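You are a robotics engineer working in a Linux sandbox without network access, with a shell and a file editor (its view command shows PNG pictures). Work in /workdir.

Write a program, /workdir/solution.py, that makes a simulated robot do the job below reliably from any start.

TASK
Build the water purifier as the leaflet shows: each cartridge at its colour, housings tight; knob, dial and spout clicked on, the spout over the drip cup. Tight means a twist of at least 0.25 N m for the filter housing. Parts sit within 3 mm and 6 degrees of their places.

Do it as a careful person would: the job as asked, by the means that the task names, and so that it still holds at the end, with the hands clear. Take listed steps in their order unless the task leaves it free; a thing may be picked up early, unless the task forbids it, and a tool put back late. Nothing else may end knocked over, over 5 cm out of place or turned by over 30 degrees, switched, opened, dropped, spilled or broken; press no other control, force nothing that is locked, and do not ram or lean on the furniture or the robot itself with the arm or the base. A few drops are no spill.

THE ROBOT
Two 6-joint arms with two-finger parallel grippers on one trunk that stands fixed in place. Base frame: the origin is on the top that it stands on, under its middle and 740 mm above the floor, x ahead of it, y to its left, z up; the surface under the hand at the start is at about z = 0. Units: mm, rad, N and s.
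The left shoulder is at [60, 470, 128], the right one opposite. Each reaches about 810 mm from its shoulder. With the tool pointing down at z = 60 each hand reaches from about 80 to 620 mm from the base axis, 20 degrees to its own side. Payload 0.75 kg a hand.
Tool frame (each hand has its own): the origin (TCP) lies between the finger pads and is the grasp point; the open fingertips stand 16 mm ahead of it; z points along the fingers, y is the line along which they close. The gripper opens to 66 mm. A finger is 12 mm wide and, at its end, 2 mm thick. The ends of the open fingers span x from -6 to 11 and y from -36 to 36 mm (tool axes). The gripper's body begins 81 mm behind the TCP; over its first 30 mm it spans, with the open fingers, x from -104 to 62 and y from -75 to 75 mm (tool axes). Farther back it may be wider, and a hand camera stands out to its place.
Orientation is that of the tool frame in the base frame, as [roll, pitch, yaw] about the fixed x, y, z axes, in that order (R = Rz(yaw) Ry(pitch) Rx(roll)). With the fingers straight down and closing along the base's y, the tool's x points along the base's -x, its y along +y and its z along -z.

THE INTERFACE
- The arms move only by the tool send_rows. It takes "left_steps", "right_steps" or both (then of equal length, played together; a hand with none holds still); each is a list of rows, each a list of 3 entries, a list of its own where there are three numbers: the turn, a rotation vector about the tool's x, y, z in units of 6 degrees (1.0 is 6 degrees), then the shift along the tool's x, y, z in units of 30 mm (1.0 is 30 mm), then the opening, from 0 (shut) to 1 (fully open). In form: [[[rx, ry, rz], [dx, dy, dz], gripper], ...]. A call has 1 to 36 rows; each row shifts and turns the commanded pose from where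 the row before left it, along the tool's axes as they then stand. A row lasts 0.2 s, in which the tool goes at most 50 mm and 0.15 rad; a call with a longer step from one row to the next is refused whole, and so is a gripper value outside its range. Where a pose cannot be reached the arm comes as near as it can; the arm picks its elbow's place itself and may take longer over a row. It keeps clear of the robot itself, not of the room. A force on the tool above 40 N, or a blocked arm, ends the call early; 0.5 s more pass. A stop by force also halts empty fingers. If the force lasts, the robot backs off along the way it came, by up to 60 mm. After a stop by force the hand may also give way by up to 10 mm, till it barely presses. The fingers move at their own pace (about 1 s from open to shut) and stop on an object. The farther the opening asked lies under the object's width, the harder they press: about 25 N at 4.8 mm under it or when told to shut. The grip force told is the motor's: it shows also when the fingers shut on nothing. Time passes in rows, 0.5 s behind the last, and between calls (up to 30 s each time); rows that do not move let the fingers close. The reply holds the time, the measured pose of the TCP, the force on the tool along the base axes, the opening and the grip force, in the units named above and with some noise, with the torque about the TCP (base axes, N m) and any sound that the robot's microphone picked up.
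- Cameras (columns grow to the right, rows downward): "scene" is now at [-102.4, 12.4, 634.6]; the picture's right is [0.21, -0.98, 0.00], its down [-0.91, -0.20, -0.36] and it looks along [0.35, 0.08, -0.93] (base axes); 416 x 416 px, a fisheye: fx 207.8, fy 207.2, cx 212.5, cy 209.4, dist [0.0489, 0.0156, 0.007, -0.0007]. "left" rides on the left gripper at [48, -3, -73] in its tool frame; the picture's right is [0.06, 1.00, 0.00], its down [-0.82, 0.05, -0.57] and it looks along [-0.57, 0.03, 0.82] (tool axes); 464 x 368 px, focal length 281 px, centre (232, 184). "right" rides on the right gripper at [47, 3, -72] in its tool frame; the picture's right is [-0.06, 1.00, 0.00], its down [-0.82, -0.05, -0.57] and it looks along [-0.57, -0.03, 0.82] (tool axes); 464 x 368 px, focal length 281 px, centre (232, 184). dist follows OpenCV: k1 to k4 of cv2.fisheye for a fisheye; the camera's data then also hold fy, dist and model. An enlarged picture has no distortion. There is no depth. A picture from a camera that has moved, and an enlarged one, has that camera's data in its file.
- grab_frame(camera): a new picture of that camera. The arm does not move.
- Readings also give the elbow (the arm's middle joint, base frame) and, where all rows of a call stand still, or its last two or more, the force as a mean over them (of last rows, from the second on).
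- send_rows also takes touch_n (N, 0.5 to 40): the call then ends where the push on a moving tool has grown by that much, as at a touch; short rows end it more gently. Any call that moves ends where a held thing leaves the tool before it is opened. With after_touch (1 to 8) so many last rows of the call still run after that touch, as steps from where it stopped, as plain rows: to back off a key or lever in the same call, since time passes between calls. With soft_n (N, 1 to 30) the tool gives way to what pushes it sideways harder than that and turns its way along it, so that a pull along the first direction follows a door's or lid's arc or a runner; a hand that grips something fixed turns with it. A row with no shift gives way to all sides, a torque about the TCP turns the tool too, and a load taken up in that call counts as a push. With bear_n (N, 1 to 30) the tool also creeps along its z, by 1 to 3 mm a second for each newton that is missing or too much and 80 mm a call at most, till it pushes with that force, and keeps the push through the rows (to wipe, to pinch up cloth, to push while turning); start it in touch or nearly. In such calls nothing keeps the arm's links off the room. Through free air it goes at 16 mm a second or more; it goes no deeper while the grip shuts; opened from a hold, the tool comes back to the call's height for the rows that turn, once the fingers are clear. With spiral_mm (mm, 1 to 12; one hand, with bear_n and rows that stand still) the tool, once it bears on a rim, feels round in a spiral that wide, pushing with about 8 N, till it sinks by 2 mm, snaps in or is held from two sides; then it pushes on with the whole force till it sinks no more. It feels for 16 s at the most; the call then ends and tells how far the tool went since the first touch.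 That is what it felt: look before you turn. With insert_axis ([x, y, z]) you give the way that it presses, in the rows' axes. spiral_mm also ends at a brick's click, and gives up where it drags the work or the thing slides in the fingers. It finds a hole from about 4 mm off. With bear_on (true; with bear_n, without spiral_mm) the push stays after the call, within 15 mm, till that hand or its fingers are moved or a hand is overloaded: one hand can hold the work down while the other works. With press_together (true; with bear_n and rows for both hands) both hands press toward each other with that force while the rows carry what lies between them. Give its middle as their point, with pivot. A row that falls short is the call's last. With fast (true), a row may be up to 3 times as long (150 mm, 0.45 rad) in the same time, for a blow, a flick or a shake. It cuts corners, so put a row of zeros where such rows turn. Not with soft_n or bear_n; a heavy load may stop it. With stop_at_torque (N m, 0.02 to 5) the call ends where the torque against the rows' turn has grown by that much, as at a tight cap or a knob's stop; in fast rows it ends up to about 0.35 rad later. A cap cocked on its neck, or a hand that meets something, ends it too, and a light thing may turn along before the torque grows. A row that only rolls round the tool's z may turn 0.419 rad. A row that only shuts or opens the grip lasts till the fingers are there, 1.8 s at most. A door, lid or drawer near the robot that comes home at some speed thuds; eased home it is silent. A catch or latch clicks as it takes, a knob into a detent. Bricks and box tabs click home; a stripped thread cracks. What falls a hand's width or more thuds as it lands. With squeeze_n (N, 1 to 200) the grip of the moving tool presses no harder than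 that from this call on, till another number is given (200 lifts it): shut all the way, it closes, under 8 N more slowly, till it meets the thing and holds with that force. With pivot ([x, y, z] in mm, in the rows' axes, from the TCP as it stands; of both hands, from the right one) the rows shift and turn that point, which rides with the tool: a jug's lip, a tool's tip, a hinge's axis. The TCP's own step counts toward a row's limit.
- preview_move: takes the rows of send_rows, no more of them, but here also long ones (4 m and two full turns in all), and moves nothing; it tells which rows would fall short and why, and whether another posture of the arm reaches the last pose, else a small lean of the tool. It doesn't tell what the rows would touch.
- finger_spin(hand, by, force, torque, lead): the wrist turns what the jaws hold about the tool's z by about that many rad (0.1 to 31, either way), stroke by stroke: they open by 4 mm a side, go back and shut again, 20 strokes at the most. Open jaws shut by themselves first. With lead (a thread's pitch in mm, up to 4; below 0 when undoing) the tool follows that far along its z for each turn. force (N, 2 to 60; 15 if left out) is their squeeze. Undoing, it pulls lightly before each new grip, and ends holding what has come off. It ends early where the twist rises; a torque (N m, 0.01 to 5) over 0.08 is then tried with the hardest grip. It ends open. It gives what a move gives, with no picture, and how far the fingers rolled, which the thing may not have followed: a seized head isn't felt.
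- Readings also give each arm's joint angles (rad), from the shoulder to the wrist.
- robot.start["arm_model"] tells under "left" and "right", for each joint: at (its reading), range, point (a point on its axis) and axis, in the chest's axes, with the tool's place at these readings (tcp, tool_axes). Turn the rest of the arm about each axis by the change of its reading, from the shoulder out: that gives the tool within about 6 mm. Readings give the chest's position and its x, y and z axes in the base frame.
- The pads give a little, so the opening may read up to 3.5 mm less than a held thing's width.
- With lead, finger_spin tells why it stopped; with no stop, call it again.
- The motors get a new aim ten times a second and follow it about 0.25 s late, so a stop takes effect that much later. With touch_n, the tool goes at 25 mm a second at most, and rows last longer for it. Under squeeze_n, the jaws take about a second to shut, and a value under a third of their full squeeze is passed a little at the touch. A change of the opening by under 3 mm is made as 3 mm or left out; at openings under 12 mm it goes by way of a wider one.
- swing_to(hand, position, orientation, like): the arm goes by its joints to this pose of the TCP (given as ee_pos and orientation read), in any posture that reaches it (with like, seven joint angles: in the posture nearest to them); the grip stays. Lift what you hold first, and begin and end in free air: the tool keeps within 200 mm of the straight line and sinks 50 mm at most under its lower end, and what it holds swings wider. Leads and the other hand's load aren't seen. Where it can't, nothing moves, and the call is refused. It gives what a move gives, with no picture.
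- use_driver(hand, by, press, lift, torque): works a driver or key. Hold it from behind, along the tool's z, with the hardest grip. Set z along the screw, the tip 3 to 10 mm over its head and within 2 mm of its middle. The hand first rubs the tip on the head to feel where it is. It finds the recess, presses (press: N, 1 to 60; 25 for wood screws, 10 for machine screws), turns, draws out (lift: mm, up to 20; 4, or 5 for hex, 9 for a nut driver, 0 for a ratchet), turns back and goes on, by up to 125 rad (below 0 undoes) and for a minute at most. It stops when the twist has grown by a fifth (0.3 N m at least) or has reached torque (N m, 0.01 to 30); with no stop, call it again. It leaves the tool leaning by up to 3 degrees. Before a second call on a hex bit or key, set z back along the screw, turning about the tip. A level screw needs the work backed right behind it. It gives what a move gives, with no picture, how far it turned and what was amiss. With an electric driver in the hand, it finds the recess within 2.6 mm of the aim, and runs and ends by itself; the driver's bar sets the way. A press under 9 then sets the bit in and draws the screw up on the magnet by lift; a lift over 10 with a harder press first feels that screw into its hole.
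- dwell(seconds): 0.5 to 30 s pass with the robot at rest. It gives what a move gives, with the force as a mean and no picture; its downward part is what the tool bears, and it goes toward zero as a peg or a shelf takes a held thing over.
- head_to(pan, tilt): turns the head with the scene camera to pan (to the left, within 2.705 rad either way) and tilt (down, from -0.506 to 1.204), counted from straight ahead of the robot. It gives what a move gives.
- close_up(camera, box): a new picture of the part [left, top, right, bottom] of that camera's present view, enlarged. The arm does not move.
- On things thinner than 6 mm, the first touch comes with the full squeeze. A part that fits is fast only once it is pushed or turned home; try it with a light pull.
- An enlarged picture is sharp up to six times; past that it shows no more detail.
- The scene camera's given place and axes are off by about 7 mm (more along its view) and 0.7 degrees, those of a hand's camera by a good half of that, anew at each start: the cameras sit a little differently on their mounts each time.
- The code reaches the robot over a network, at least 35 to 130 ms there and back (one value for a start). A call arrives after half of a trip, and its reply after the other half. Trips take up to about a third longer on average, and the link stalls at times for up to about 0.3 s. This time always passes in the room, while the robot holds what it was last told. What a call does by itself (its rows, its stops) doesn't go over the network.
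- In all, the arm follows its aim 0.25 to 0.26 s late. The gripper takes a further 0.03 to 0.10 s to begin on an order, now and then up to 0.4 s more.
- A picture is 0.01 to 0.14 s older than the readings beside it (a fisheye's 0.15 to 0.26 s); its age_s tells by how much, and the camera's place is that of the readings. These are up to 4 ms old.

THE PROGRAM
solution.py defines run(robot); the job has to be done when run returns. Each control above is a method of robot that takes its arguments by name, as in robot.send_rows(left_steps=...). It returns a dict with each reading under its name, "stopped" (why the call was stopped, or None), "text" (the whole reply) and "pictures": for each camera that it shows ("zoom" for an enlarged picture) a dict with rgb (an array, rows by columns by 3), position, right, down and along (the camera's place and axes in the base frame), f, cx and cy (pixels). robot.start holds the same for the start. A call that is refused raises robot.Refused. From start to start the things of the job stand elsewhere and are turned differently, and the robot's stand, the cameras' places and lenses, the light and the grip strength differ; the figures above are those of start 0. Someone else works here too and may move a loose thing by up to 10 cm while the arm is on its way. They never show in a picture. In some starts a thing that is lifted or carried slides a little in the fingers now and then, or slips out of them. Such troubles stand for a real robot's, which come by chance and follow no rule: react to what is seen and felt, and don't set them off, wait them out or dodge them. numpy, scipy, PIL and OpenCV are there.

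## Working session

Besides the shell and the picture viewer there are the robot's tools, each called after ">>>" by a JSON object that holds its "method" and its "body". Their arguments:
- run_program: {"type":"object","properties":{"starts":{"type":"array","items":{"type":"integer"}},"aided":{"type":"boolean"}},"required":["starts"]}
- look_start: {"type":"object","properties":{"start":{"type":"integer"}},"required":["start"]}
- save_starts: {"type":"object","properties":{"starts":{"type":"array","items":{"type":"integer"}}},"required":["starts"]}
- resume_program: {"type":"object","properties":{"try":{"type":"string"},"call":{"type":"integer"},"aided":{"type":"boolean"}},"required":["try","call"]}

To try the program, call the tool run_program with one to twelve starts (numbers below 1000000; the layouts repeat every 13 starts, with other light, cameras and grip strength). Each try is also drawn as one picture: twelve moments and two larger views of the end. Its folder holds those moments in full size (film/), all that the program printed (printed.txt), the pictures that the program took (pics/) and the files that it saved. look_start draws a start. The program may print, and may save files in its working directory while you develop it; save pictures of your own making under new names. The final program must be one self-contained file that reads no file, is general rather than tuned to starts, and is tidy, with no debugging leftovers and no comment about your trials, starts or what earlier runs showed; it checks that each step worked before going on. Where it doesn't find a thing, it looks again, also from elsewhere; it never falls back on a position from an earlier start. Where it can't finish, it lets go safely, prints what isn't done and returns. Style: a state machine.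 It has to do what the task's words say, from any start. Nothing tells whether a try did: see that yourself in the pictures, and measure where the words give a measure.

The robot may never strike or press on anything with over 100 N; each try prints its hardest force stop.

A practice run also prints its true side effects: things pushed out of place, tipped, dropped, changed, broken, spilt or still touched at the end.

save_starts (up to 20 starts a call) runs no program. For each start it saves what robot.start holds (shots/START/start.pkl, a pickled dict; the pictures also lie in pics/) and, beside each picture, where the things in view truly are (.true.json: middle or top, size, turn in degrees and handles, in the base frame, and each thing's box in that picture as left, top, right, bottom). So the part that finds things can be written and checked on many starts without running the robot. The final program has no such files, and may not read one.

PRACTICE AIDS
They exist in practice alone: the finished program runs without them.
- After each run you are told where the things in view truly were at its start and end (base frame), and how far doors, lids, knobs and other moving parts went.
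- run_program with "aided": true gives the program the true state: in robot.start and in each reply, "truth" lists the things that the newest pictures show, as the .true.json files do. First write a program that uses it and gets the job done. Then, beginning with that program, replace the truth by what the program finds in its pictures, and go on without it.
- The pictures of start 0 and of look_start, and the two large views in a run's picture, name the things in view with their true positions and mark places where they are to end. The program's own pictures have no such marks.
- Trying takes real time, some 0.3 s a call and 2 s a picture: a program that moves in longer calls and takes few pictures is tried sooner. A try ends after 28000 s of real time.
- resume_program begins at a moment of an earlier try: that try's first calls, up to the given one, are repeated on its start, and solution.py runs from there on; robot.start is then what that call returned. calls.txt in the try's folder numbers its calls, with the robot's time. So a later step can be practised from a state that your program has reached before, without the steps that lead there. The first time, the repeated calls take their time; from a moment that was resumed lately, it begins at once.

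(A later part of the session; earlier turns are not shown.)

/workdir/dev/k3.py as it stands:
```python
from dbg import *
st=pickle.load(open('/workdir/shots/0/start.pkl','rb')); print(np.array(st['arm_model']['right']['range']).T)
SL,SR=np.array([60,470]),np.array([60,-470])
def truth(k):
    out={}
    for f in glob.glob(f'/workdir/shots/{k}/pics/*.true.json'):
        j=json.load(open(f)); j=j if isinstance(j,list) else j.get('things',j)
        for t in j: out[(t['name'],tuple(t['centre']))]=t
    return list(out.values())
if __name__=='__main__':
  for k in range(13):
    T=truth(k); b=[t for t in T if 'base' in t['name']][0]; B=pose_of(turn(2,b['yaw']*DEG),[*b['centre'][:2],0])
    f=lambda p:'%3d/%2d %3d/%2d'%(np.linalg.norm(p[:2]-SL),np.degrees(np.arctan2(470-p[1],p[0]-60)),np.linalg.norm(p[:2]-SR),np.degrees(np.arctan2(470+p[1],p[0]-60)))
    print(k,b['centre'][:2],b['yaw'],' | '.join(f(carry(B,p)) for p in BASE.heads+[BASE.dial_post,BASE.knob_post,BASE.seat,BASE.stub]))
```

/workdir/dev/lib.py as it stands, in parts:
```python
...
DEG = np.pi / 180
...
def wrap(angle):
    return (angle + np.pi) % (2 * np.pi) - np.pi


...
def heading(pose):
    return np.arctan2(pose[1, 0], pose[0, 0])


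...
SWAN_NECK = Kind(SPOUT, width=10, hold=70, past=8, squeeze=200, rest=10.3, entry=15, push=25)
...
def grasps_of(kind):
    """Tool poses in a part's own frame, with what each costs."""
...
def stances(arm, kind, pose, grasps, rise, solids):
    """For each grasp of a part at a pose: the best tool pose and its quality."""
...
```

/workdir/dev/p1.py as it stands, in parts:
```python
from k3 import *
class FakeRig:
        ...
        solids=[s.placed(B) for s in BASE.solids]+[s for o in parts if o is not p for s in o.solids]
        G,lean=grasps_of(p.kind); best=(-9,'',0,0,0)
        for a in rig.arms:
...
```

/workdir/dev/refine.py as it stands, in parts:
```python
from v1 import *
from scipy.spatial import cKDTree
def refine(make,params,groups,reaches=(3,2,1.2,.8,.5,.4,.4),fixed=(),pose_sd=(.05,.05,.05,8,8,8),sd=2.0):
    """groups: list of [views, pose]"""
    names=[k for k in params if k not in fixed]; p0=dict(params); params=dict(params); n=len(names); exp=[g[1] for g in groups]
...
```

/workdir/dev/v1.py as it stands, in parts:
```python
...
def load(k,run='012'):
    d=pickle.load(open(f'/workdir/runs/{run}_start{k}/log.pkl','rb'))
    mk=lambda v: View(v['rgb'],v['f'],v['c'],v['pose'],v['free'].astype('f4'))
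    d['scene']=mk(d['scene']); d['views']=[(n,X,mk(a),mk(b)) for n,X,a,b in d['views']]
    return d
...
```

>>> {"method": "run_program", "body": {"starts": [14,15,17,18,19,20,22,23,24,25], "aided": true}}

```text
start 14: the program ran to its end; ended at 78 s after 56 calls; force stops 0; side effects: none; picture: runs/013_start14/film.png
truly, at the start (base frame, mm): purifier base middle [243.0, -9.0, 28.0], turned 87.0 degrees; sealing ring middle [394.0, 170.0, 17.0], turned -93.0 degrees; sediment cartridge middle [324.0, -387.0, 48.0], turned -77.0 degrees; sealing ring middle [399.0, 260.0, 17.0], turned -93.0 degrees; carbon cartridge middle [311.0, -448.0, 48.0], turned -93.0 degrees; sealing ring middle [405.0, 350.0, 17.0], turned -93.0 degrees; membrane cartridge middle [344.0, -317.0, 48.0], turned 93.0 degrees; spout collar middle [487.0, -50.0, 5.0], turned 112.0 degrees; drip cup middle [196.0, -439.0, 11.0], turned 104.0 degrees; drip grille middle [504.0, 209.0, 5.0], turned -167.0 degrees; filter housing middle [457.0, -195.0, 29.0], turned 67.0 degrees; filter housing middle [453.0, -311.0, 29.0], turned 4.0 degrees; filter housing middle [415.0, -480.0, 29.0], turned 157.0 degrees; swan-neck spout middle [291.0, -237.0, 73.0], turned -80.0 degrees; flow knob middle [476.0, -382.0, 10.0], turned 127.0 degrees; month dial middle [126.0, -290.0, 7.0], turned 80.0 degrees
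truly, at the end (base frame, mm): purifier base middle [243.0, -9.0, 28.0], turned 87.0 degrees; sealing ring middle [394.0, 170.0, 17.0], turned -93.0 degrees; sediment cartridge middle [324.0, -387.0, 48.0], turned -77.0 degrees; sealing ring middle [399.0, 260.0, 17.0], turned -93.0 degrees; carbon cartridge middle [311.0, -448.0, 48.0], turned -93.0 degrees; sealing ring middle [405.0, 350.0, 17.0], turned -93.0 degrees; membrane cartridge middle [344.0, -317.0, 48.0], turned 93.0 degrees; spout collar middle [487.0, -50.0, 5.0], turned 112.0 degrees; drip cup middle [196.0, -439.0, 11.0], turned 104.0 degrees; drip grille middle [504.0, 209.0, 5.0], turned -167.0 degrees; filter housing middle [457.0, -195.0, 29.0], turned 67.0 degrees; filter housing middle [453.0, -311.0, 29.0], turned 4.0 degrees; filter housing middle [415.0, -480.0, 29.0], turned 157.0 degrees; swan-neck spout middle [291.0, -237.0, 73.0], turned -80.0 degrees; flow knob middle [476.0, -382.0, 10.0], turned 127.0 degrees; month dial middle [126.0, -290.0, 7.0], turned 80.0 degrees

start 15: the program ran to its end; ended at 82 s after 60 calls; force stops 0; side effects: none; picture: runs/013_start15/film.png
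truly, at the start (base frame, mm): purifier base middle [301.0, -6.0, 28.0], turned -94.0 degrees; sealing ring middle [339.0, 240.0, 17.0], turned -92.0 degrees; sediment cartridge middle [306.0, -378.0, 48.0], turned -127.0 degrees; sealing ring middle [343.0, 330.0, 17.0], turned -92.0 degrees; carbon cartridge middle [278.0, -508.0, 48.0], turned -112.0 degrees; sealing ring middle [346.0, 419.0, 17.0], turned -92.0 degrees; membrane cartridge middle [378.0, -318.0, 48.0], turned 9.0 degrees; spout collar middle [437.0, 26.0, 5.0], turned 36.0 degrees; drip cup middle [158.0, -49.0, 11.0], turned -156.0 degrees; drip grille middle [160.0, 108.0, 5.0], turned -17.0 degrees; filter housing middle [368.0, -227.0, 57.0], turned -88.0 degrees; filter housing middle [486.0, -342.0, 29.0], turned 0.0 degrees; filter housing middle [524.0, -465.0, 29.0], turned 176.0 degrees; swan-neck spout middle [210.0, -223.0, 73.0], turned -97.0 degrees; flow knob middle [335.0, -463.0, 10.0], turned -86.0 degrees; month dial middle [85.0, -239.0, 7.0], turned -165.0 degrees
truly, at the end (base frame, mm): purifier base middle [301.0, -6.0, 28.0], turned -94.0 degrees; sealing ring middle [339.0, 240.0, 17.0], turned -92.0 degrees; sediment cartridge middle [306.0, -378.0, 48.0], turned -127.0 degrees; sealing ring middle [343.0, 330.0, 17.0], turned -92.0 degrees; carbon cartridge middle [278.0, -508.0, 48.0], turned -112.0 degrees; sealing ring middle [346.0, 419.0, 17.0], turned -92.0 degrees; membrane cartridge middle [378.0, -318.0, 48.0], turned 9.0 degrees; spout collar middle [437.0, 26.0, 5.0], turned 36.0 degrees; drip cup middle [158.0, -49.0, 11.0], turned -156.0 degrees; drip grille middle [160.0, 108.0, 5.0], turned -17.0 degrees; filter housing middle [368.0, -227.0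, 57.0], turned -88.0 degrees; filter housing middle [486.0, -342.0, 29.0], turned 0.0 degrees; filter housing middle [524.0, -465.0, 29.0], turned 176.0 degrees; swan-neck spout middle [210.0, -223.0, 73.0], turned -97.0 degrees; flow knob middle [335.0, -463.0, 10.0], turned -86.0 degrees; month dial middle [85.0, -239.0, 7.0], turned -165.0 degrees

start 17: the program ran to its end; ended at 102 s after 64 calls; force stops 0; side effects: none; picture: runs/013_start17/film.png
truly, at the start (base frame, mm): purifier base middle [368.0, -38.0, 28.0], turned -89.0 degrees; sealing ring middle [353.0, 227.0, 17.0], turned -79.0 degrees; sediment cartridge middle [333.0, -438.0, 48.0], turned -56.0 degrees; sealing ring middle [336.0, 315.0, 17.0], turned -79.0 degrees; carbon cartridge middle [370.0, -507.0, 48.0], turned -167.0 degrees; sealing ring middle [319.0, 404.0, 17.0], turned -79.0 degrees; membrane cartridge middle [347.0, -369.0, 48.0], turned -92.0 degrees; spout collar middle [227.0, 102.0, 5.0], turned 127.0 degrees; drip cup middle [171.0, -83.0, 11.0], turned 148.0 degrees; drip grille middle [448.0, 306.0, 5.0], turned 99.0 degrees; filter housing middle [582.0, -209.0, 29.0], turned -19.0 degrees; filter housing middle [448.0, -290.0, 29.0], turned -119.0 degrees; filter housing middle [478.0, -428.0, 57.0], turned -86.0 degrees; swan-neck spout middle [270.0, -289.0, 73.0], turned -93.0 degrees; flow knob middle [243.0, -137.0, 10.0], turned 95.0 degrees; month dial middle [134.0, -207.0, 7.0], turned 164.0 degrees
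truly, at the end (base frame, mm): purifier base middle [368.0, -38.0, 28.0], turned -89.0 degrees; sealing ring middle [353.0, 227.0, 17.0], turned -79.0 degrees; sediment cartridge middle [333.0, -438.0, 48.0], turned -56.0 degrees; sealing ring middle [336.0, 315.0, 17.0], turned -79.0 degrees; carbon cartridge middle [370.0, -507.0, 48.0], turned -167.0 degrees; sealing ring middle [319.0, 404.0, 17.0], turned -79.0 degrees; membrane cartridge middle [347.0, -369.0, 48.0], turned -92.0 degrees; spout collar middle [227.0, 102.0, 5.0], turned 127.0 degrees; drip cup middle [171.0, -83.0, 11.0], turned 148.0 degrees; drip grille middle [448.0, 306.0, 5.0], turned 99.0 degrees; filter housing middle [582.0, -209.0, 29.0], turned -19.0 degrees; filter housing middle [448.0, -290.0, 29.0], turned -119.0 degrees; filter housing middle [478.0, -428.0, 57.0], turned -86.0 degrees; swan-neck spout middle [270.0, -289.0, 73.0], turned -93.0 degrees; flow knob middle [243.0, -137.0, 10.0], turned 95.0 degrees; month dial middle [134.0, -207.0, 7.0], turned 164.0 degrees

start 18: the program ran to its end; ended at 100 s after 62 calls; force stops 0; side effects: none; picture: runs/013_start18/film.png
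truly, at the start (base frame, mm): purifier base middle [401.0, -55.0, 28.0], turned -103.0 degrees; sealing ring middle [362.0, 173.0, 17.0], turned -90.0 degrees; sediment cartridge middle [377.0, -386.0, 48.0], turned -158.0 degrees; sealing ring middle [362.0, 263.0, 17.0], turned -90.0 degrees; carbon cartridge middle [348.0, -519.0, 48.0], turned -57.0 degrees; sealing ring middle [361.0, 353.0, 17.0], turned -90.0 degrees; membrane cartridge middle [426.0, -316.0, 48.0], turned -80.0 degrees; spout collar middle [189.0, 72.0, 5.0], turned 56.0 degrees; drip cup middle [198.0, -135.0, 11.0], turned -42.0 degrees; drip grille middle [600.0, 370.0, 5.0], turned -138.0 degrees; filter housing middle [535.0, -316.0, 29.0], turned -65.0 degrees; filter housing middle [501.0, -413.0, 29.0], turned 177.0 degrees; filter housing middle [487.0, -531.0, 29.0], turned -98.0 degrees; swan-neck spout middle [326.0, -274.0, 73.0], turned -90.0 degrees; flow knob middle [205.0, -48.0, 10.0], turned 6.0 degrees; month dial middle [237.0, -250.0, 7.0], turned 8.0 degrees
truly, at the end (base frame, mm): purifier base middle [401.0, -55.0, 28.0], turned -103.0 degrees; sealing ring middle [362.0, 173.0, 17.0], turned -90.0 degrees; sediment cartridge middle [377.0, -386.0, 48.0], turned -158.0 degrees; sealing ring middle [362.0, 263.0, 17.0], turned -90.0 degrees; carbon cartridge middle [348.0, -519.0, 48.0], turned -57.0 degrees; sealing ring middle [361.0, 353.0, 17.0], turned -90.0 degrees; membrane cartridge middle [426.0, -316.0, 48.0], turned -80.0 degrees; spout collar middle [189.0, 72.0, 5.0], turned 56.0 degrees; drip cup middle [198.0, -135.0, 11.0], turned -42.0 degrees; drip grille middle [600.0, 370.0, 5.0], turned -138.0 degrees; filter housing middle [535.0,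 -316.0, 29.0], turned -65.0 degrees; filter housing middle [501.0, -413.0, 29.0], turned 177.0 degrees; filter housing middle [487.0, -531.0, 29.0], turned -98.0 degrees; swan-neck spout middle [326.0, -274.0, 73.0], turned -90.0 degrees; flow knob middle [205.0, -48.0, 10.0], turned 6.0 degrees; month dial middle [237.0, -250.0, 7.0], turned 8.0 degrees

start 19: the program ran to its end; ended at 102 s after 64 calls; force stops 0; side effects: none; picture: runs/013_start19/film.png
truly, at the start (base frame, mm): purifier base middle [387.0, -44.0, 28.0], turned -82.0 degrees; sealing ring middle [392.0, 214.0, 17.0], turned -85.0 degrees; sediment cartridge middle [337.0, -382.0, 48.0], turned 146.0 degrees; sealing ring middle [384.0, 304.0, 17.0], turned -85.0 degrees; carbon cartridge middle [254.0, -598.0, 48.0], turned -47.0 degrees; sealing ring middle [375.0, 394.0, 17.0], turned -85.0 degrees; membrane cartridge middle [273.0, -379.0, 48.0], turned -94.0 degrees; spout collar middle [174.0, 41.0, 5.0], turned 81.0 degrees; drip cup middle [565.0, -440.0, 11.0], turned -61.0 degrees; drip grille middle [177.0, 168.0, 5.0], turned 68.0 degrees; filter housing middle [535.0, -332.0, 29.0], turned -180.0 degrees; filter housing middle [419.0, -379.0, 29.0], turned 82.0 degrees; filter housing middle [365.0, -560.0, 29.0], turned 51.0 degrees; swan-neck spout middle [228.0, -271.0, 73.0], turned -84.0 degrees; flow knob middle [197.0, -358.0, 10.0], turned 136.0 degrees; month dial middle [217.0, -85.0, 7.0], turned 123.0 degrees
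truly, at the end (base frame, mm): purifier base middle [387.0, -44.0, 28.0], turned -82.0 degrees; sealing ring middle [392.0, 214.0, 17.0], turned -85.0 degrees; sediment cartridge middle [337.0, -382.0, 48.0], turned 146.0 degrees; sealing ring middle [384.0, 304.0, 17.0], turned -85.0 degrees; carbon cartridge middle [254.0, -598.0, 48.0], turned -47.0 degrees; sealing ring middle [375.0, 394.0, 17.0], turned -85.0 degrees; membrane cartridge middle [273.0, -379.0, 48.0], turned -94.0 degrees; spout collar middle [174.0, 41.0, 5.0], turned 81.0 degrees; drip cup middle [565.0, -440.0, 11.0], turned -61.0 degrees; drip grille middle [177.0, 168.0, 5.0], turned 68.0 degrees; filter housing middle [535.0, -332.0, 29.0], turned -180.0 degrees; filter housing middle [419.0, -379.0, 29.0], turned 82.0 degrees; filter housing middle [365.0, -560.0, 29.0], turned 51.0 degrees; swan-neck spout middle [228.0, -271.0, 73.0], turned -84.0 degrees; flow knob middle [197.0, -358.0, 10.0], turned 136.0 degrees; month dial middle [217.0, -85.0, 7.0], turned 123.0 degrees

start 20: the program ran to its end; ended at 83 s after 58 calls; force stops 0; side effects: none; picture: runs/013_start20/film.png
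truly, at the start (base frame, mm): purifier base middle [266.0, 8.0, 28.0], turned -170.0 degrees; sealing ring middle [353.0, 317.0, 17.0], turned -81.0 degrees; sediment cartridge middle [373.0, -270.0, 48.0], turned -103.0 degrees; sealing ring middle [338.0, 406.0, 17.0], turned -81.0 degrees; carbon cartridge middle [311.0, -445.0, 48.0], turned 77.0 degrees; sealing ring middle [324.0, 495.0, 17.0], turned -81.0 degrees; membrane cartridge middle [475.0, -229.0, 48.0], turned -67.0 degrees; spout collar middle [225.0, 378.0, 5.0], turned 157.0 degrees; drip cup middle [196.0, -198.0, 11.0], turned -99.0 degrees; drip grille middle [485.0, 167.0, 5.0], turned -178.0 degrees; filter housing middle [502.0, -117.0, 29.0], turned -102.0 degrees; filter housing middle [623.0, -239.0, 29.0], turned -51.0 degrees; filter housing middle [463.0, -360.0, 57.0], turned -124.0 degrees; swan-neck spout middle [316.0, -147.0, 73.0], turned -109.0 degrees; flow knob middle [215.0, -303.0, 10.0], turned -153.0 degrees; month dial middle [199.0, -410.0, 7.0], turned -120.0 degrees
truly, at the end (base frame, mm): purifier base middle [266.0, 8.0, 28.0], turned -170.0 degrees; sealing ring middle [353.0, 317.0, 17.0], turned -81.0 degrees; sediment cartridge middle [373.0, -270.0, 48.0], turned -103.0 degrees; sealing ring middle [338.0, 406.0, 17.0], turned -81.0 degrees; carbon cartridge middle [311.0, -445.0, 48.0], turned 77.0 degrees; sealing ring middle [324.0, 495.0, 17.0], turned -81.0 degrees; membrane cartridge middle [475.0, -229.0, 48.0], turned -67.0 degrees; spout collar middle [225.0, 378.0, 5.0], turned 157.0 degrees; drip cup middle [196.0, -198.0, 11.0], turned -99.0 degrees; drip grille middle [485.0, 167.0, 5.0], turned -178.0 degrees; filter housing middle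 [502.0, -117.0, 29.0], turned -102.0 degrees; filter housing middle [623.0, -239.0, 29.0], turned -51.0 degrees; filter housing middle [463.0, -360.0, 57.0], turned -124.0 degrees; swan-neck spout middle [316.0, -147.0, 73.0], turned -109.0 degrees; flow knob middle [215.0, -303.0, 10.0], turned -153.0 degrees; month dial middle [199.0, -410.0, 7.0], turned -120.0 degrees

start 22: the program ran to its end; ended at 105 s after 64 calls; force stops 0; side effects: none; picture: runs/013_start22/film.png
truly, at the start (base frame, mm): purifier base middle [327.0, -36.0, 28.0], turned 3.0 degrees; sealing ring middle [423.0, 181.0, 17.0], turned -95.0 degrees; sediment cartridge middle [316.0, -404.0, 48.0], turned -72.0 degrees; sealing ring middle [432.0, 271.0, 17.0], turned -95.0 degrees; carbon cartridge middle [255.0, -433.0, 48.0], turned -88.0 degrees; sealing ring middle [440.0, 360.0, 17.0], turned -95.0 degrees; membrane cartridge middle [317.0, -299.0, 48.0], turned 81.0 degrees; spout collar middle [310.0, 142.0, 5.0], turned 127.0 degrees; drip cup middle [235.0, -280.0, 11.0], turned -179.0 degrees; drip grille middle [223.0, 337.0, 5.0], turned -138.0 degrees; filter housing middle [346.0, -172.0, 57.0], turned -97.0 degrees; filter housing middle [421.0, -318.0, 29.0], turned -98.0 degrees; filter housing middle [405.0, -482.0, 29.0], turned -176.0 degrees; swan-neck spout middle [229.0, -182.0, 73.0], turned -103.0 degrees; flow knob middle [513.0, -340.0, 10.0], turned -134.0 degrees; month dial middle [136.0, -244.0, 7.0], turned -30.0 degrees
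truly, at the end (base frame, mm): purifier base middle [327.0, -36.0, 28.0], turned 3.0 degrees; sealing ring middle [423.0, 181.0, 17.0], turned -95.0 degrees; sediment cartridge middle [316.0, -404.0, 48.0], turned -72.0 degrees; sealing ring middle [432.0, 271.0, 17.0], turned -95.0 degrees; carbon cartridge middle [255.0, -433.0, 48.0], turned -88.0 degrees; sealing ring middle [440.0, 360.0, 17.0], turned -95.0 degrees; membrane cartridge middle [317.0, -299.0, 48.0], turned 81.0 degrees; spout collar middle [310.0, 142.0, 5.0], turned 127.0 degrees; drip cup middle [235.0, -280.0, 11.0], turned -179.0 degrees; drip grille middle [223.0, 337.0, 5.0], turned -138.0 degrees; filter housing middle [346.0, -172.0, 57.0], turned -97.0 degrees; filter housing middle [421.0, -318.0, 29.0], turned -98.0 degrees; filter housing middle [405.0, -482.0, 29.0], turned -176.0 degrees; swan-neck spout middle [229.0, -182.0, 73.0], turned -103.0 degrees; flow knob middle [513.0, -340.0, 10.0], turned -134.0 degrees; month dial middle [136.0, -244.0, 7.0], turned -30.0 degrees

start 23: the program ran to its end; ended at 87 s after 59 calls; force stops 0; side effects: none; picture: runs/013_start23/film.png
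truly, at the start (base frame, mm): purifier base middle [305.0, 68.0, 28.0], turned -3.0 degrees; sealing ring middle [462.0, 265.0, 17.0], turned -77.0 degrees; sediment cartridge middle [375.0, -313.0, 48.0], turned -88.0 degrees; sealing ring middle [442.0, 353.0, 17.0], turned -77.0 degrees; carbon cartridge middle [326.0, -443.0, 48.0], turned -117.0 degrees; sealing ring middle [422.0, 441.0, 17.0], turned -77.0 degrees; membrane cartridge middle [371.0, -222.0, 48.0], turned 86.0 degrees; spout collar middle [253.0, 446.0, 5.0], turned -11.0 degrees; drip cup middle [203.0, -216.0, 11.0], turned -138.0 degrees; drip grille middle [299.0, 204.0, 5.0], turned 65.0 degrees; filter housing middle [500.0, -178.0, 29.0], turned 170.0 degrees; filter housing middle [488.0, -312.0, 29.0], turned -92.0 degrees; filter housing middle [496.0, -487.0, 29.0], turned -178.0 degrees; swan-neck spout middle [363.0, -109.0, 73.0], turned -97.0 degrees; flow knob middle [314.0, -228.0, 10.0], turned 9.0 degrees; month dial middle [68.0, -322.0, 7.0], turned -11.0 degrees
truly, at the end (base frame, mm): purifier base middle [305.0, 68.0, 28.0], turned -3.0 degrees; sealing ring middle [462.0, 265.0, 17.0], turned -77.0 degrees; sediment cartridge middle [375.0, -313.0, 48.0], turned -88.0 degrees; sealing ring middle [442.0, 353.0, 17.0], turned -77.0 degrees; carbon cartridge middle [326.0, -443.0, 48.0], turned -117.0 degrees; sealing ring middle [422.0, 441.0, 17.0], turned -77.0 degrees; membrane cartridge middle [371.0, -222.0, 48.0], turned 86.0 degrees; spout collar middle [253.0, 446.0, 5.0], turned -11.0 degrees; drip cup middle [203.0, -216.0, 11.0], turned -138.0 degrees; drip grille middle [299.0, 204.0, 5.0], turned 65.0 degrees; filter housing middle [500.0, -178.0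, 29.0], turned 170.0 degrees; filter housing middle [488.0, -312.0, 29.0], turned -92.0 degrees; filter housing middle [496.0, -487.0, 29.0], turned -178.0 degrees; swan-neck spout middle [363.0, -109.0, 73.0], turned -97.0 degrees; flow knob middle [314.0, -228.0, 10.0], turned 9.0 degrees; month dial middle [68.0, -322.0, 7.0], turned -11.0 degrees

start 24: the program ran to its end; ended at 111 s after 66 calls; force stops 0; side effects: none; picture: runs/013_start24/film.png
truly, at the start (base frame, mm): purifier base middle [357.0, -3.0, 28.0], turned -100.0 degrees; sealing ring middle [373.0, 223.0, 17.0], turned -86.0 degrees; sediment cartridge middle [171.0, -320.0, 48.0], turned -119.0 degrees; sealing ring middle [366.0, 313.0, 17.0], turned -86.0 degrees; carbon cartridge middle [195.0, -393.0, 48.0], turned 96.0 degrees; sealing ring middle [359.0, 402.0, 17.0], turned -86.0 degrees; membrane cartridge middle [297.0, -301.0, 48.0], turned 77.0 degrees; spout collar middle [203.0, 188.0, 5.0], turned -73.0 degrees; drip cup middle [251.0, -479.0, 11.0], turned 59.0 degrees; drip grille middle [277.0, 401.0, 5.0], turned 119.0 degrees; filter housing middle [462.0, -251.0, 29.0], turned 178.0 degrees; filter housing middle [370.0, -317.0, 29.0], turned 87.0 degrees; filter housing middle [480.0, -406.0, 29.0], turned 159.0 degrees; swan-neck spout middle [260.0, -231.0, 73.0], turned -89.0 degrees; flow knob middle [131.0, -218.0, 10.0], turned -12.0 degrees; month dial middle [143.0, -122.0, 7.0], turned -100.0 degrees
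truly, at the end (base frame, mm): purifier base middle [357.0, -3.0, 28.0], turned -100.0 degrees; sealing ring middle [373.0, 223.0, 17.0], turned -86.0 degrees; sediment cartridge middle [171.0, -320.0, 48.0], turned -119.0 degrees; sealing ring middle [366.0, 313.0, 17.0], turned -86.0 degrees; carbon cartridge middle [195.0, -393.0, 48.0], turned 96.0 degrees; sealing ring middle [359.0, 402.0, 17.0], turned -86.0 degrees; membrane cartridge middle [297.0, -301.0, 48.0], turned 77.0 degrees; spout collar middle [203.0, 188.0, 5.0], turned -73.0 degrees; drip cup middle [251.0, -479.0, 11.0], turned 59.0 degrees; drip grille middle [277.0, 401.0, 5.0], turned 119.0 degrees; filter housing middle [462.0, -251.0, 29.0], turned 178.0 degrees; filter housing middle [370.0, -317.0, 29.0], turned 87.0 degrees; filter housing middle [480.0, -406.0, 29.0], turned 159.0 degrees; swan-neck spout middle [260.0, -231.0, 73.0], turned -89.0 degrees; flow knob middle [131.0, -218.0, 10.0], turned -12.0 degrees; month dial middle [143.0, -122.0, 7.0], turned -100.0 degrees

start 25: the program ran to its end; ended at 109 s after 65 calls; force stops 0; side effects: none; picture: runs/013_start25/film.png
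truly, at the start (base frame, mm): purifier base middle [424.0, -43.0, 28.0], turned 98.0 degrees; sealing ring middle [274.0, 148.0, 17.0], turned -87.0 degrees; sediment cartridge middle [299.0, -483.0, 48.0], turned -101.0 degrees; sealing ring middle [269.0, 238.0, 17.0], turned -87.0 degrees; carbon cartridge middle [311.0, -578.0, 48.0], turned -4.0 degrees; sealing ring middle [264.0, 328.0, 17.0], turned -87.0 degrees; membrane cartridge middle [314.0, -375.0, 48.0], turned 105.0 degrees; spout collar middle [180.0, 143.0, 5.0], turned 23.0 degrees; drip cup middle [164.0, -221.0, 11.0], turned 129.0 degrees; drip grille middle [357.0, 350.0, 5.0], turned 14.0 degrees; filter housing middle [475.0, -279.0, 29.0], turned -10.0 degrees; filter housing middle [427.0, -392.0, 57.0], turned -115.0 degrees; filter housing middle [573.0, -452.0, 29.0], turned -19.0 degrees; swan-neck spout middle [326.0, -274.0, 73.0], turned -90.0 degrees; flow knob middle [282.0, -130.0, 10.0], turned 156.0 degrees; month dial middle [394.0, -515.0, 7.0], turned 173.0 degrees
truly, at the end (base frame, mm): purifier base middle [424.0, -43.0, 28.0], turned 98.0 degrees; sealing ring middle [274.0, 148.0, 17.0], turned -87.0 degrees; sediment cartridge middle [299.0, -483.0, 48.0], turned -101.0 degrees; sealing ring middle [269.0, 238.0, 17.0], turned -87.0 degrees; carbon cartridge middle [311.0, -578.0, 48.0], turned -4.0 degrees; sealing ring middle [264.0, 328.0, 17.0], turned -87.0 degrees; membrane cartridge middle [314.0, -375.0, 48.0], turned 105.0 degrees; spout collar middle [180.0, 143.0, 5.0], turned 23.0 degrees; drip cup middle [164.0, -221.0, 11.0], turned 129.0 degrees; drip grille middle [357.0, 350.0, 5.0], turned 14.0 degrees; filter housing middle [475.0, -279.0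, 29.0], turned -10.0 degrees; filter housing middle [427.0, -392.0, 57.0], turned -115.0 degrees; filter housing middle [573.0, -452.0, 29.0], turned -19.0 degrees; swan-neck spout middle [326.0, -274.0, 73.0], turned -90.0 degrees; flow knob middle [282.0, -130.0, 10.0], turned 156.0 degrees; month dial middle [394.0, -515.0, 7.0], turned 173.0 degrees
```

```bash
cd /workdir/dev; python3 - <<'EOF'
s=open('p1.py').read()
s=s.replace("from k3 import *","""from v1 import *
st=pickle.load(open('/workdir/shots/0/start.pkl','rb'))
def layout(k): return load(k) if k in (0,3,8) else load(k+13,'013')
def truth(k): return layout(k)['truth']""")
open('p1.py','w').write(s)
EOF
python3 - <<'EOF'
from p1 import *
for k in range(13):
    d=layout(k); b=[t for t in d['truth'] if 'base' in t['name']][0]
    print(k,len(d['truth']),d['base'][:2,3]-b['centre'][:2],round(wrap(heading(d['base'])-b['yaw']*DEG)/DEG,2))
EOF
for k in 14 17 20 23 25; do grep -c True ../runs/013_start$k/log.txt; grep miss ../runs/013_start$k/log.txt; done; grep -l "False\|out of reach" ../runs/013*/texts.txt
```

```text
0 16 [-1.01  6.16] 0.69
1 16 [4.52 1.26] 0.48
2 16 [-2.89  5.45] 0.54
3 16 [ 1.71 -4.83] -0.67
4 16 [-9.14  2.94] 0.62
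5 16 [-3.91  2.68] -0.16
6 16 [-3.77 -1.23] 0.22
7 16 [1.43 2.68] 0.24
8 16 [-2.29  1.64] -1.23
9 16 [ 4.75 -4.31] 0.09
10 16 [ 4.65 -5.69] -0.74
11 16 [ 1.79 -0.97] -0.44
12 16 [-2.04  1.61] 0.14
12
miss [0.49 0.57 0.63 1.16 0.83 3.03 0.93 1.7  1.78 1.06 1.77 1.39 2.28] [ 0.07  0.28  0.59  0.02 -0.7  -0.51] [array([ 2.09, -2.8 , -0.87]), array([-2.11,  3.43, -1.88])]
15
miss [0.55 0.36 0.37 0.7  1.02 1.85 2.25 0.93 0.5  1.   1.52 0.98 1.6  2.32 1.52 2.  ] [-0.07  0.86  0.73 -0.7   1.12 -0.4 ] [array([ 0.74, -2.1 ,  0.02]), array([0.98, 1.05, 0.44])]
13
miss [0.8  0.81 0.59 0.98 1.18 0.73 2.1  1.14 2.4  0.8  0.86 1.74 0.91 1.96] [ 0.76  0.21 -0.2   0.66 -0.6  -0.46] [array([-1.35,  0.13,  0.58]), array([-0.19,  0.39, -1.68])]
13
miss [0.99 0.78 0.53 0.92 1.62 1.72 1.59 0.83 2.52 0.94 0.48 1.   0.68 1.05] [-0.94 -0.63 -0.11  0.4   0.86 -1.1 ] [array([-1.97,  2.02, -1.45]), array([ 0.97, -2.79,  0.17])]
15
miss [0.63 0.69 0.92 0.89 0.99 3.19 1.1  1.54 1.84 0.9  1.37 1.22 2.61 1.3  1.18 1.57] [-0.41 -0.4  -1.01 -0.56  0.31 -0.27] [array([-2.03, -1.18, -1.32]), array([ 3.31,  0.94, -2.71])]
```

```bash
cd /workdir/dev; python3 - <<'EOF'
s=open('p1.py').read()
a=s.index("        G,lean=grasps_of"); 
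s=s[:a]+'''        G,lean=grasps_of(p.kind); best=(-9,); info=''
        for a in rig.arms:
            A=stances(a,p.kind,p.pose,G,45 if p.kind is SWAN_NECK else 25,solids)[1]; C=stances(a,p.kind,B@p.seat,G,p.kind.entry+10,solids)[1]
            q=np.minimum(A,C)+.2*np.maximum(A,C)-.6*lean; i=q.argmax(); info+=a.side[0]+'%d/%d'%((A>-9).sum(),(C>-9).sum())
            if q[i]>best[0]: best=(q[i],a.side[0],lean[i]/DEG,min(A[i],C[i]))
        out.append(p.name.split()[-1 if p.name[-1] not in '123e' or 'grille' in p.name else 0][:2]+':'+('%s%d(%.1f)'%best[1:] if best[0]>-9 else '['+info+']')); p.pose=B@p.seat
    print(k,' '.join(out),round(time.time()-t0),flush=True)
'''
s=s.replace("for k in range(13):","for k in map(int,sys.argv[1:]):")
open('p1.py','w').write(s)
EOF
export OMP_NUM_THREADS=1 OPENBLAS_NUM_THREADS=1; python3 p1.py 0 1 2 3 4 5 6 > /tmp/o1 & python3 p1.py 7 8 9 10 11 12 > /tmp/o2; wait; cat /tmp/o1 /tmp/o2
```

```text
0 se:l8(1.4) se:l0(1.3) se:l24(1.3) se:r0(2.0) ca:r0(1.8) me:r24(1.7) fi:[l0/21r4/15] fi:r16(1.7) fi:[l0/22r8/9] di:[l0/10r11/0] kn:[l0/10r8/0] cu:[l0/11r11/0] gr:l24(1.6) co:l32(0.4) sp:[l0/6r95/0] 16
1 se:r40(1.4) se:l24(1.2) se:l24(1.4) se:r16(1.8) ca:r16(1.6) me:r16(1.5) fi:r75(1.2) fi:r65(1.4) fi:[l0/22r13/7] di:r16(1.6) kn:r24(1.8) cu:r32(1.0) gr:l0(1.8) co:l24(1.2) sp:r16(0.5) 15
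2 se:l0(1.5) se:l0(1.5) se:l8(1.4) se:r32(1.9) ca:r8(1.9) me:r0(2.0) fi:r24(1.7) fi:[l0/22r6/1] fi:r65(1.5) di:r16(0.6) kn:r0(1.0) cu:r24(1.5) gr:r24(1.1) co:r32(1.5) sp:r8(1.9) 17
3 se:l32(1.3) se:l16(1.4) se:l0(1.5) se:r40(1.5) ca:r24(1.6) me:r40(1.8) fi:r56(1.4) fi:r32(0.7) fi:r56(1.4) di:r32(1.5) kn:r24(1.6) cu:r24(1.5) gr:l0(1.9) co:l24(1.6) sp:[l3/82r105/0] 16
4 se:l0(1.5) se:l8(1.5) se:l24(1.5) se:r32(1.8) ca:r16(2.0) me:r0(2.0) fi:[l0/12r0/12] fi:[l0/21r4/1] fi:r8(1.8) di:r24(1.1) kn:r24(1.6) cu:r16(1.6) gr:l40(0.7) co:r24(1.3) sp:r8(1.9) 16
5 se:l8(1.5) se:l24(1.6) se:l32(1.4) se:r32(1.8) ca:r16(2.0) me:r0(2.0) fi:r85(0.2) fi:[l0/17r8/1] fi:r40(1.6) di:r24(1.4) kn:r16(1.6) cu:r0(1.6) gr:l40(1.1) co:r16(1.2) sp:r8(1.9) 14
6 se:l0(1.5) se:l8(1.5) se:l32(1.6) se:r32(1.8) ca:r16(2.0) me:r8(2.0) fi:r65(0.7) fi:r40(0.8) fi:r40(1.5) di:l16(1.4) kn:r24(1.7) cu:r16(1.8) gr:r32(1.1) co:r24(1.2) sp:r8(1.9) 15
7 se:l8(1.5) se:l0(1.3) se:l24(1.2) se:r16(2.0) ca:r0(1.9) me:r16(1.7) fi:r40(1.3) fi:[l0/17r0/19] fi:r16(1.5) di:[l0/10r11/0] kn:r0(0.5) cu:[l0/6r11/0] gr:l40(1.2) co:[l11/0r0/0] sp:r16(0.7) 16
8 se:l8(1.5) se:l0(1.4) se:l32(1.4) se:r16(1.9) ca:r0(1.7) me:r24(1.7) fi:r65(1.4) fi:r48(1.5) fi:r16(1.4) di:[l0/9r9/0] kn:[l1/10r7/0] cu:[l0/8r11/0] gr:l40(1.4) co:[l11/0r2/0] sp:r16(0.4) 15
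9 se:l24(1.3) se:l0(1.3) se:l8(1.5) se:r24(1.7) ca:r0(1.8) me:r16(1.9) fi:r8(1.6) fi:r56(1.0) fi:r75(1.4) di:r8(1.0) kn:r24(1.8) cu:r16(1.8) gr:[l11/0r0/11] co:l32(1.3) sp:[l1/45r118/2] 17
10 se:l24(1.4) se:l0(1.5) se:l0(1.5) se:r32(1.5) ca:r32(1.7) me:r40(1.8) fi:r65(1.2) fi:r56(0.5) fi:r65(1.4) di:r24(1.3) kn:r16(1.6) cu:r24(1.7) gr:l8(1.4) co:l24(1.6) sp:[l4/63r86/0] 15
11 se:l0(1.5) se:l8(1.5) se:l16(1.5) se:r32(1.6) ca:r16(2.0) me:r0(2.0) fi:[l0/15r5/10] fi:[l0/22r8/0] fi:r40(1.6) di:r24(0.9) kn:r16(1.3) cu:r0(1.6) gr:l24(0.8) co:r32(1.0) sp:r8(1.9) 15
12 se:r24(1.5) se:l24(1.5) se:l8(1.5) se:r0(2.0) ca:r0(2.0) me:r16(2.0) fi:[l0/6r6/16] fi:r0(1.8) fi:[l0/19r4/9] di:r16(1.7) kn:l32(1.3) cu:l40(0.8) gr:l0(1.9) co:l24(1.6) sp:r32(0.4) 15
```

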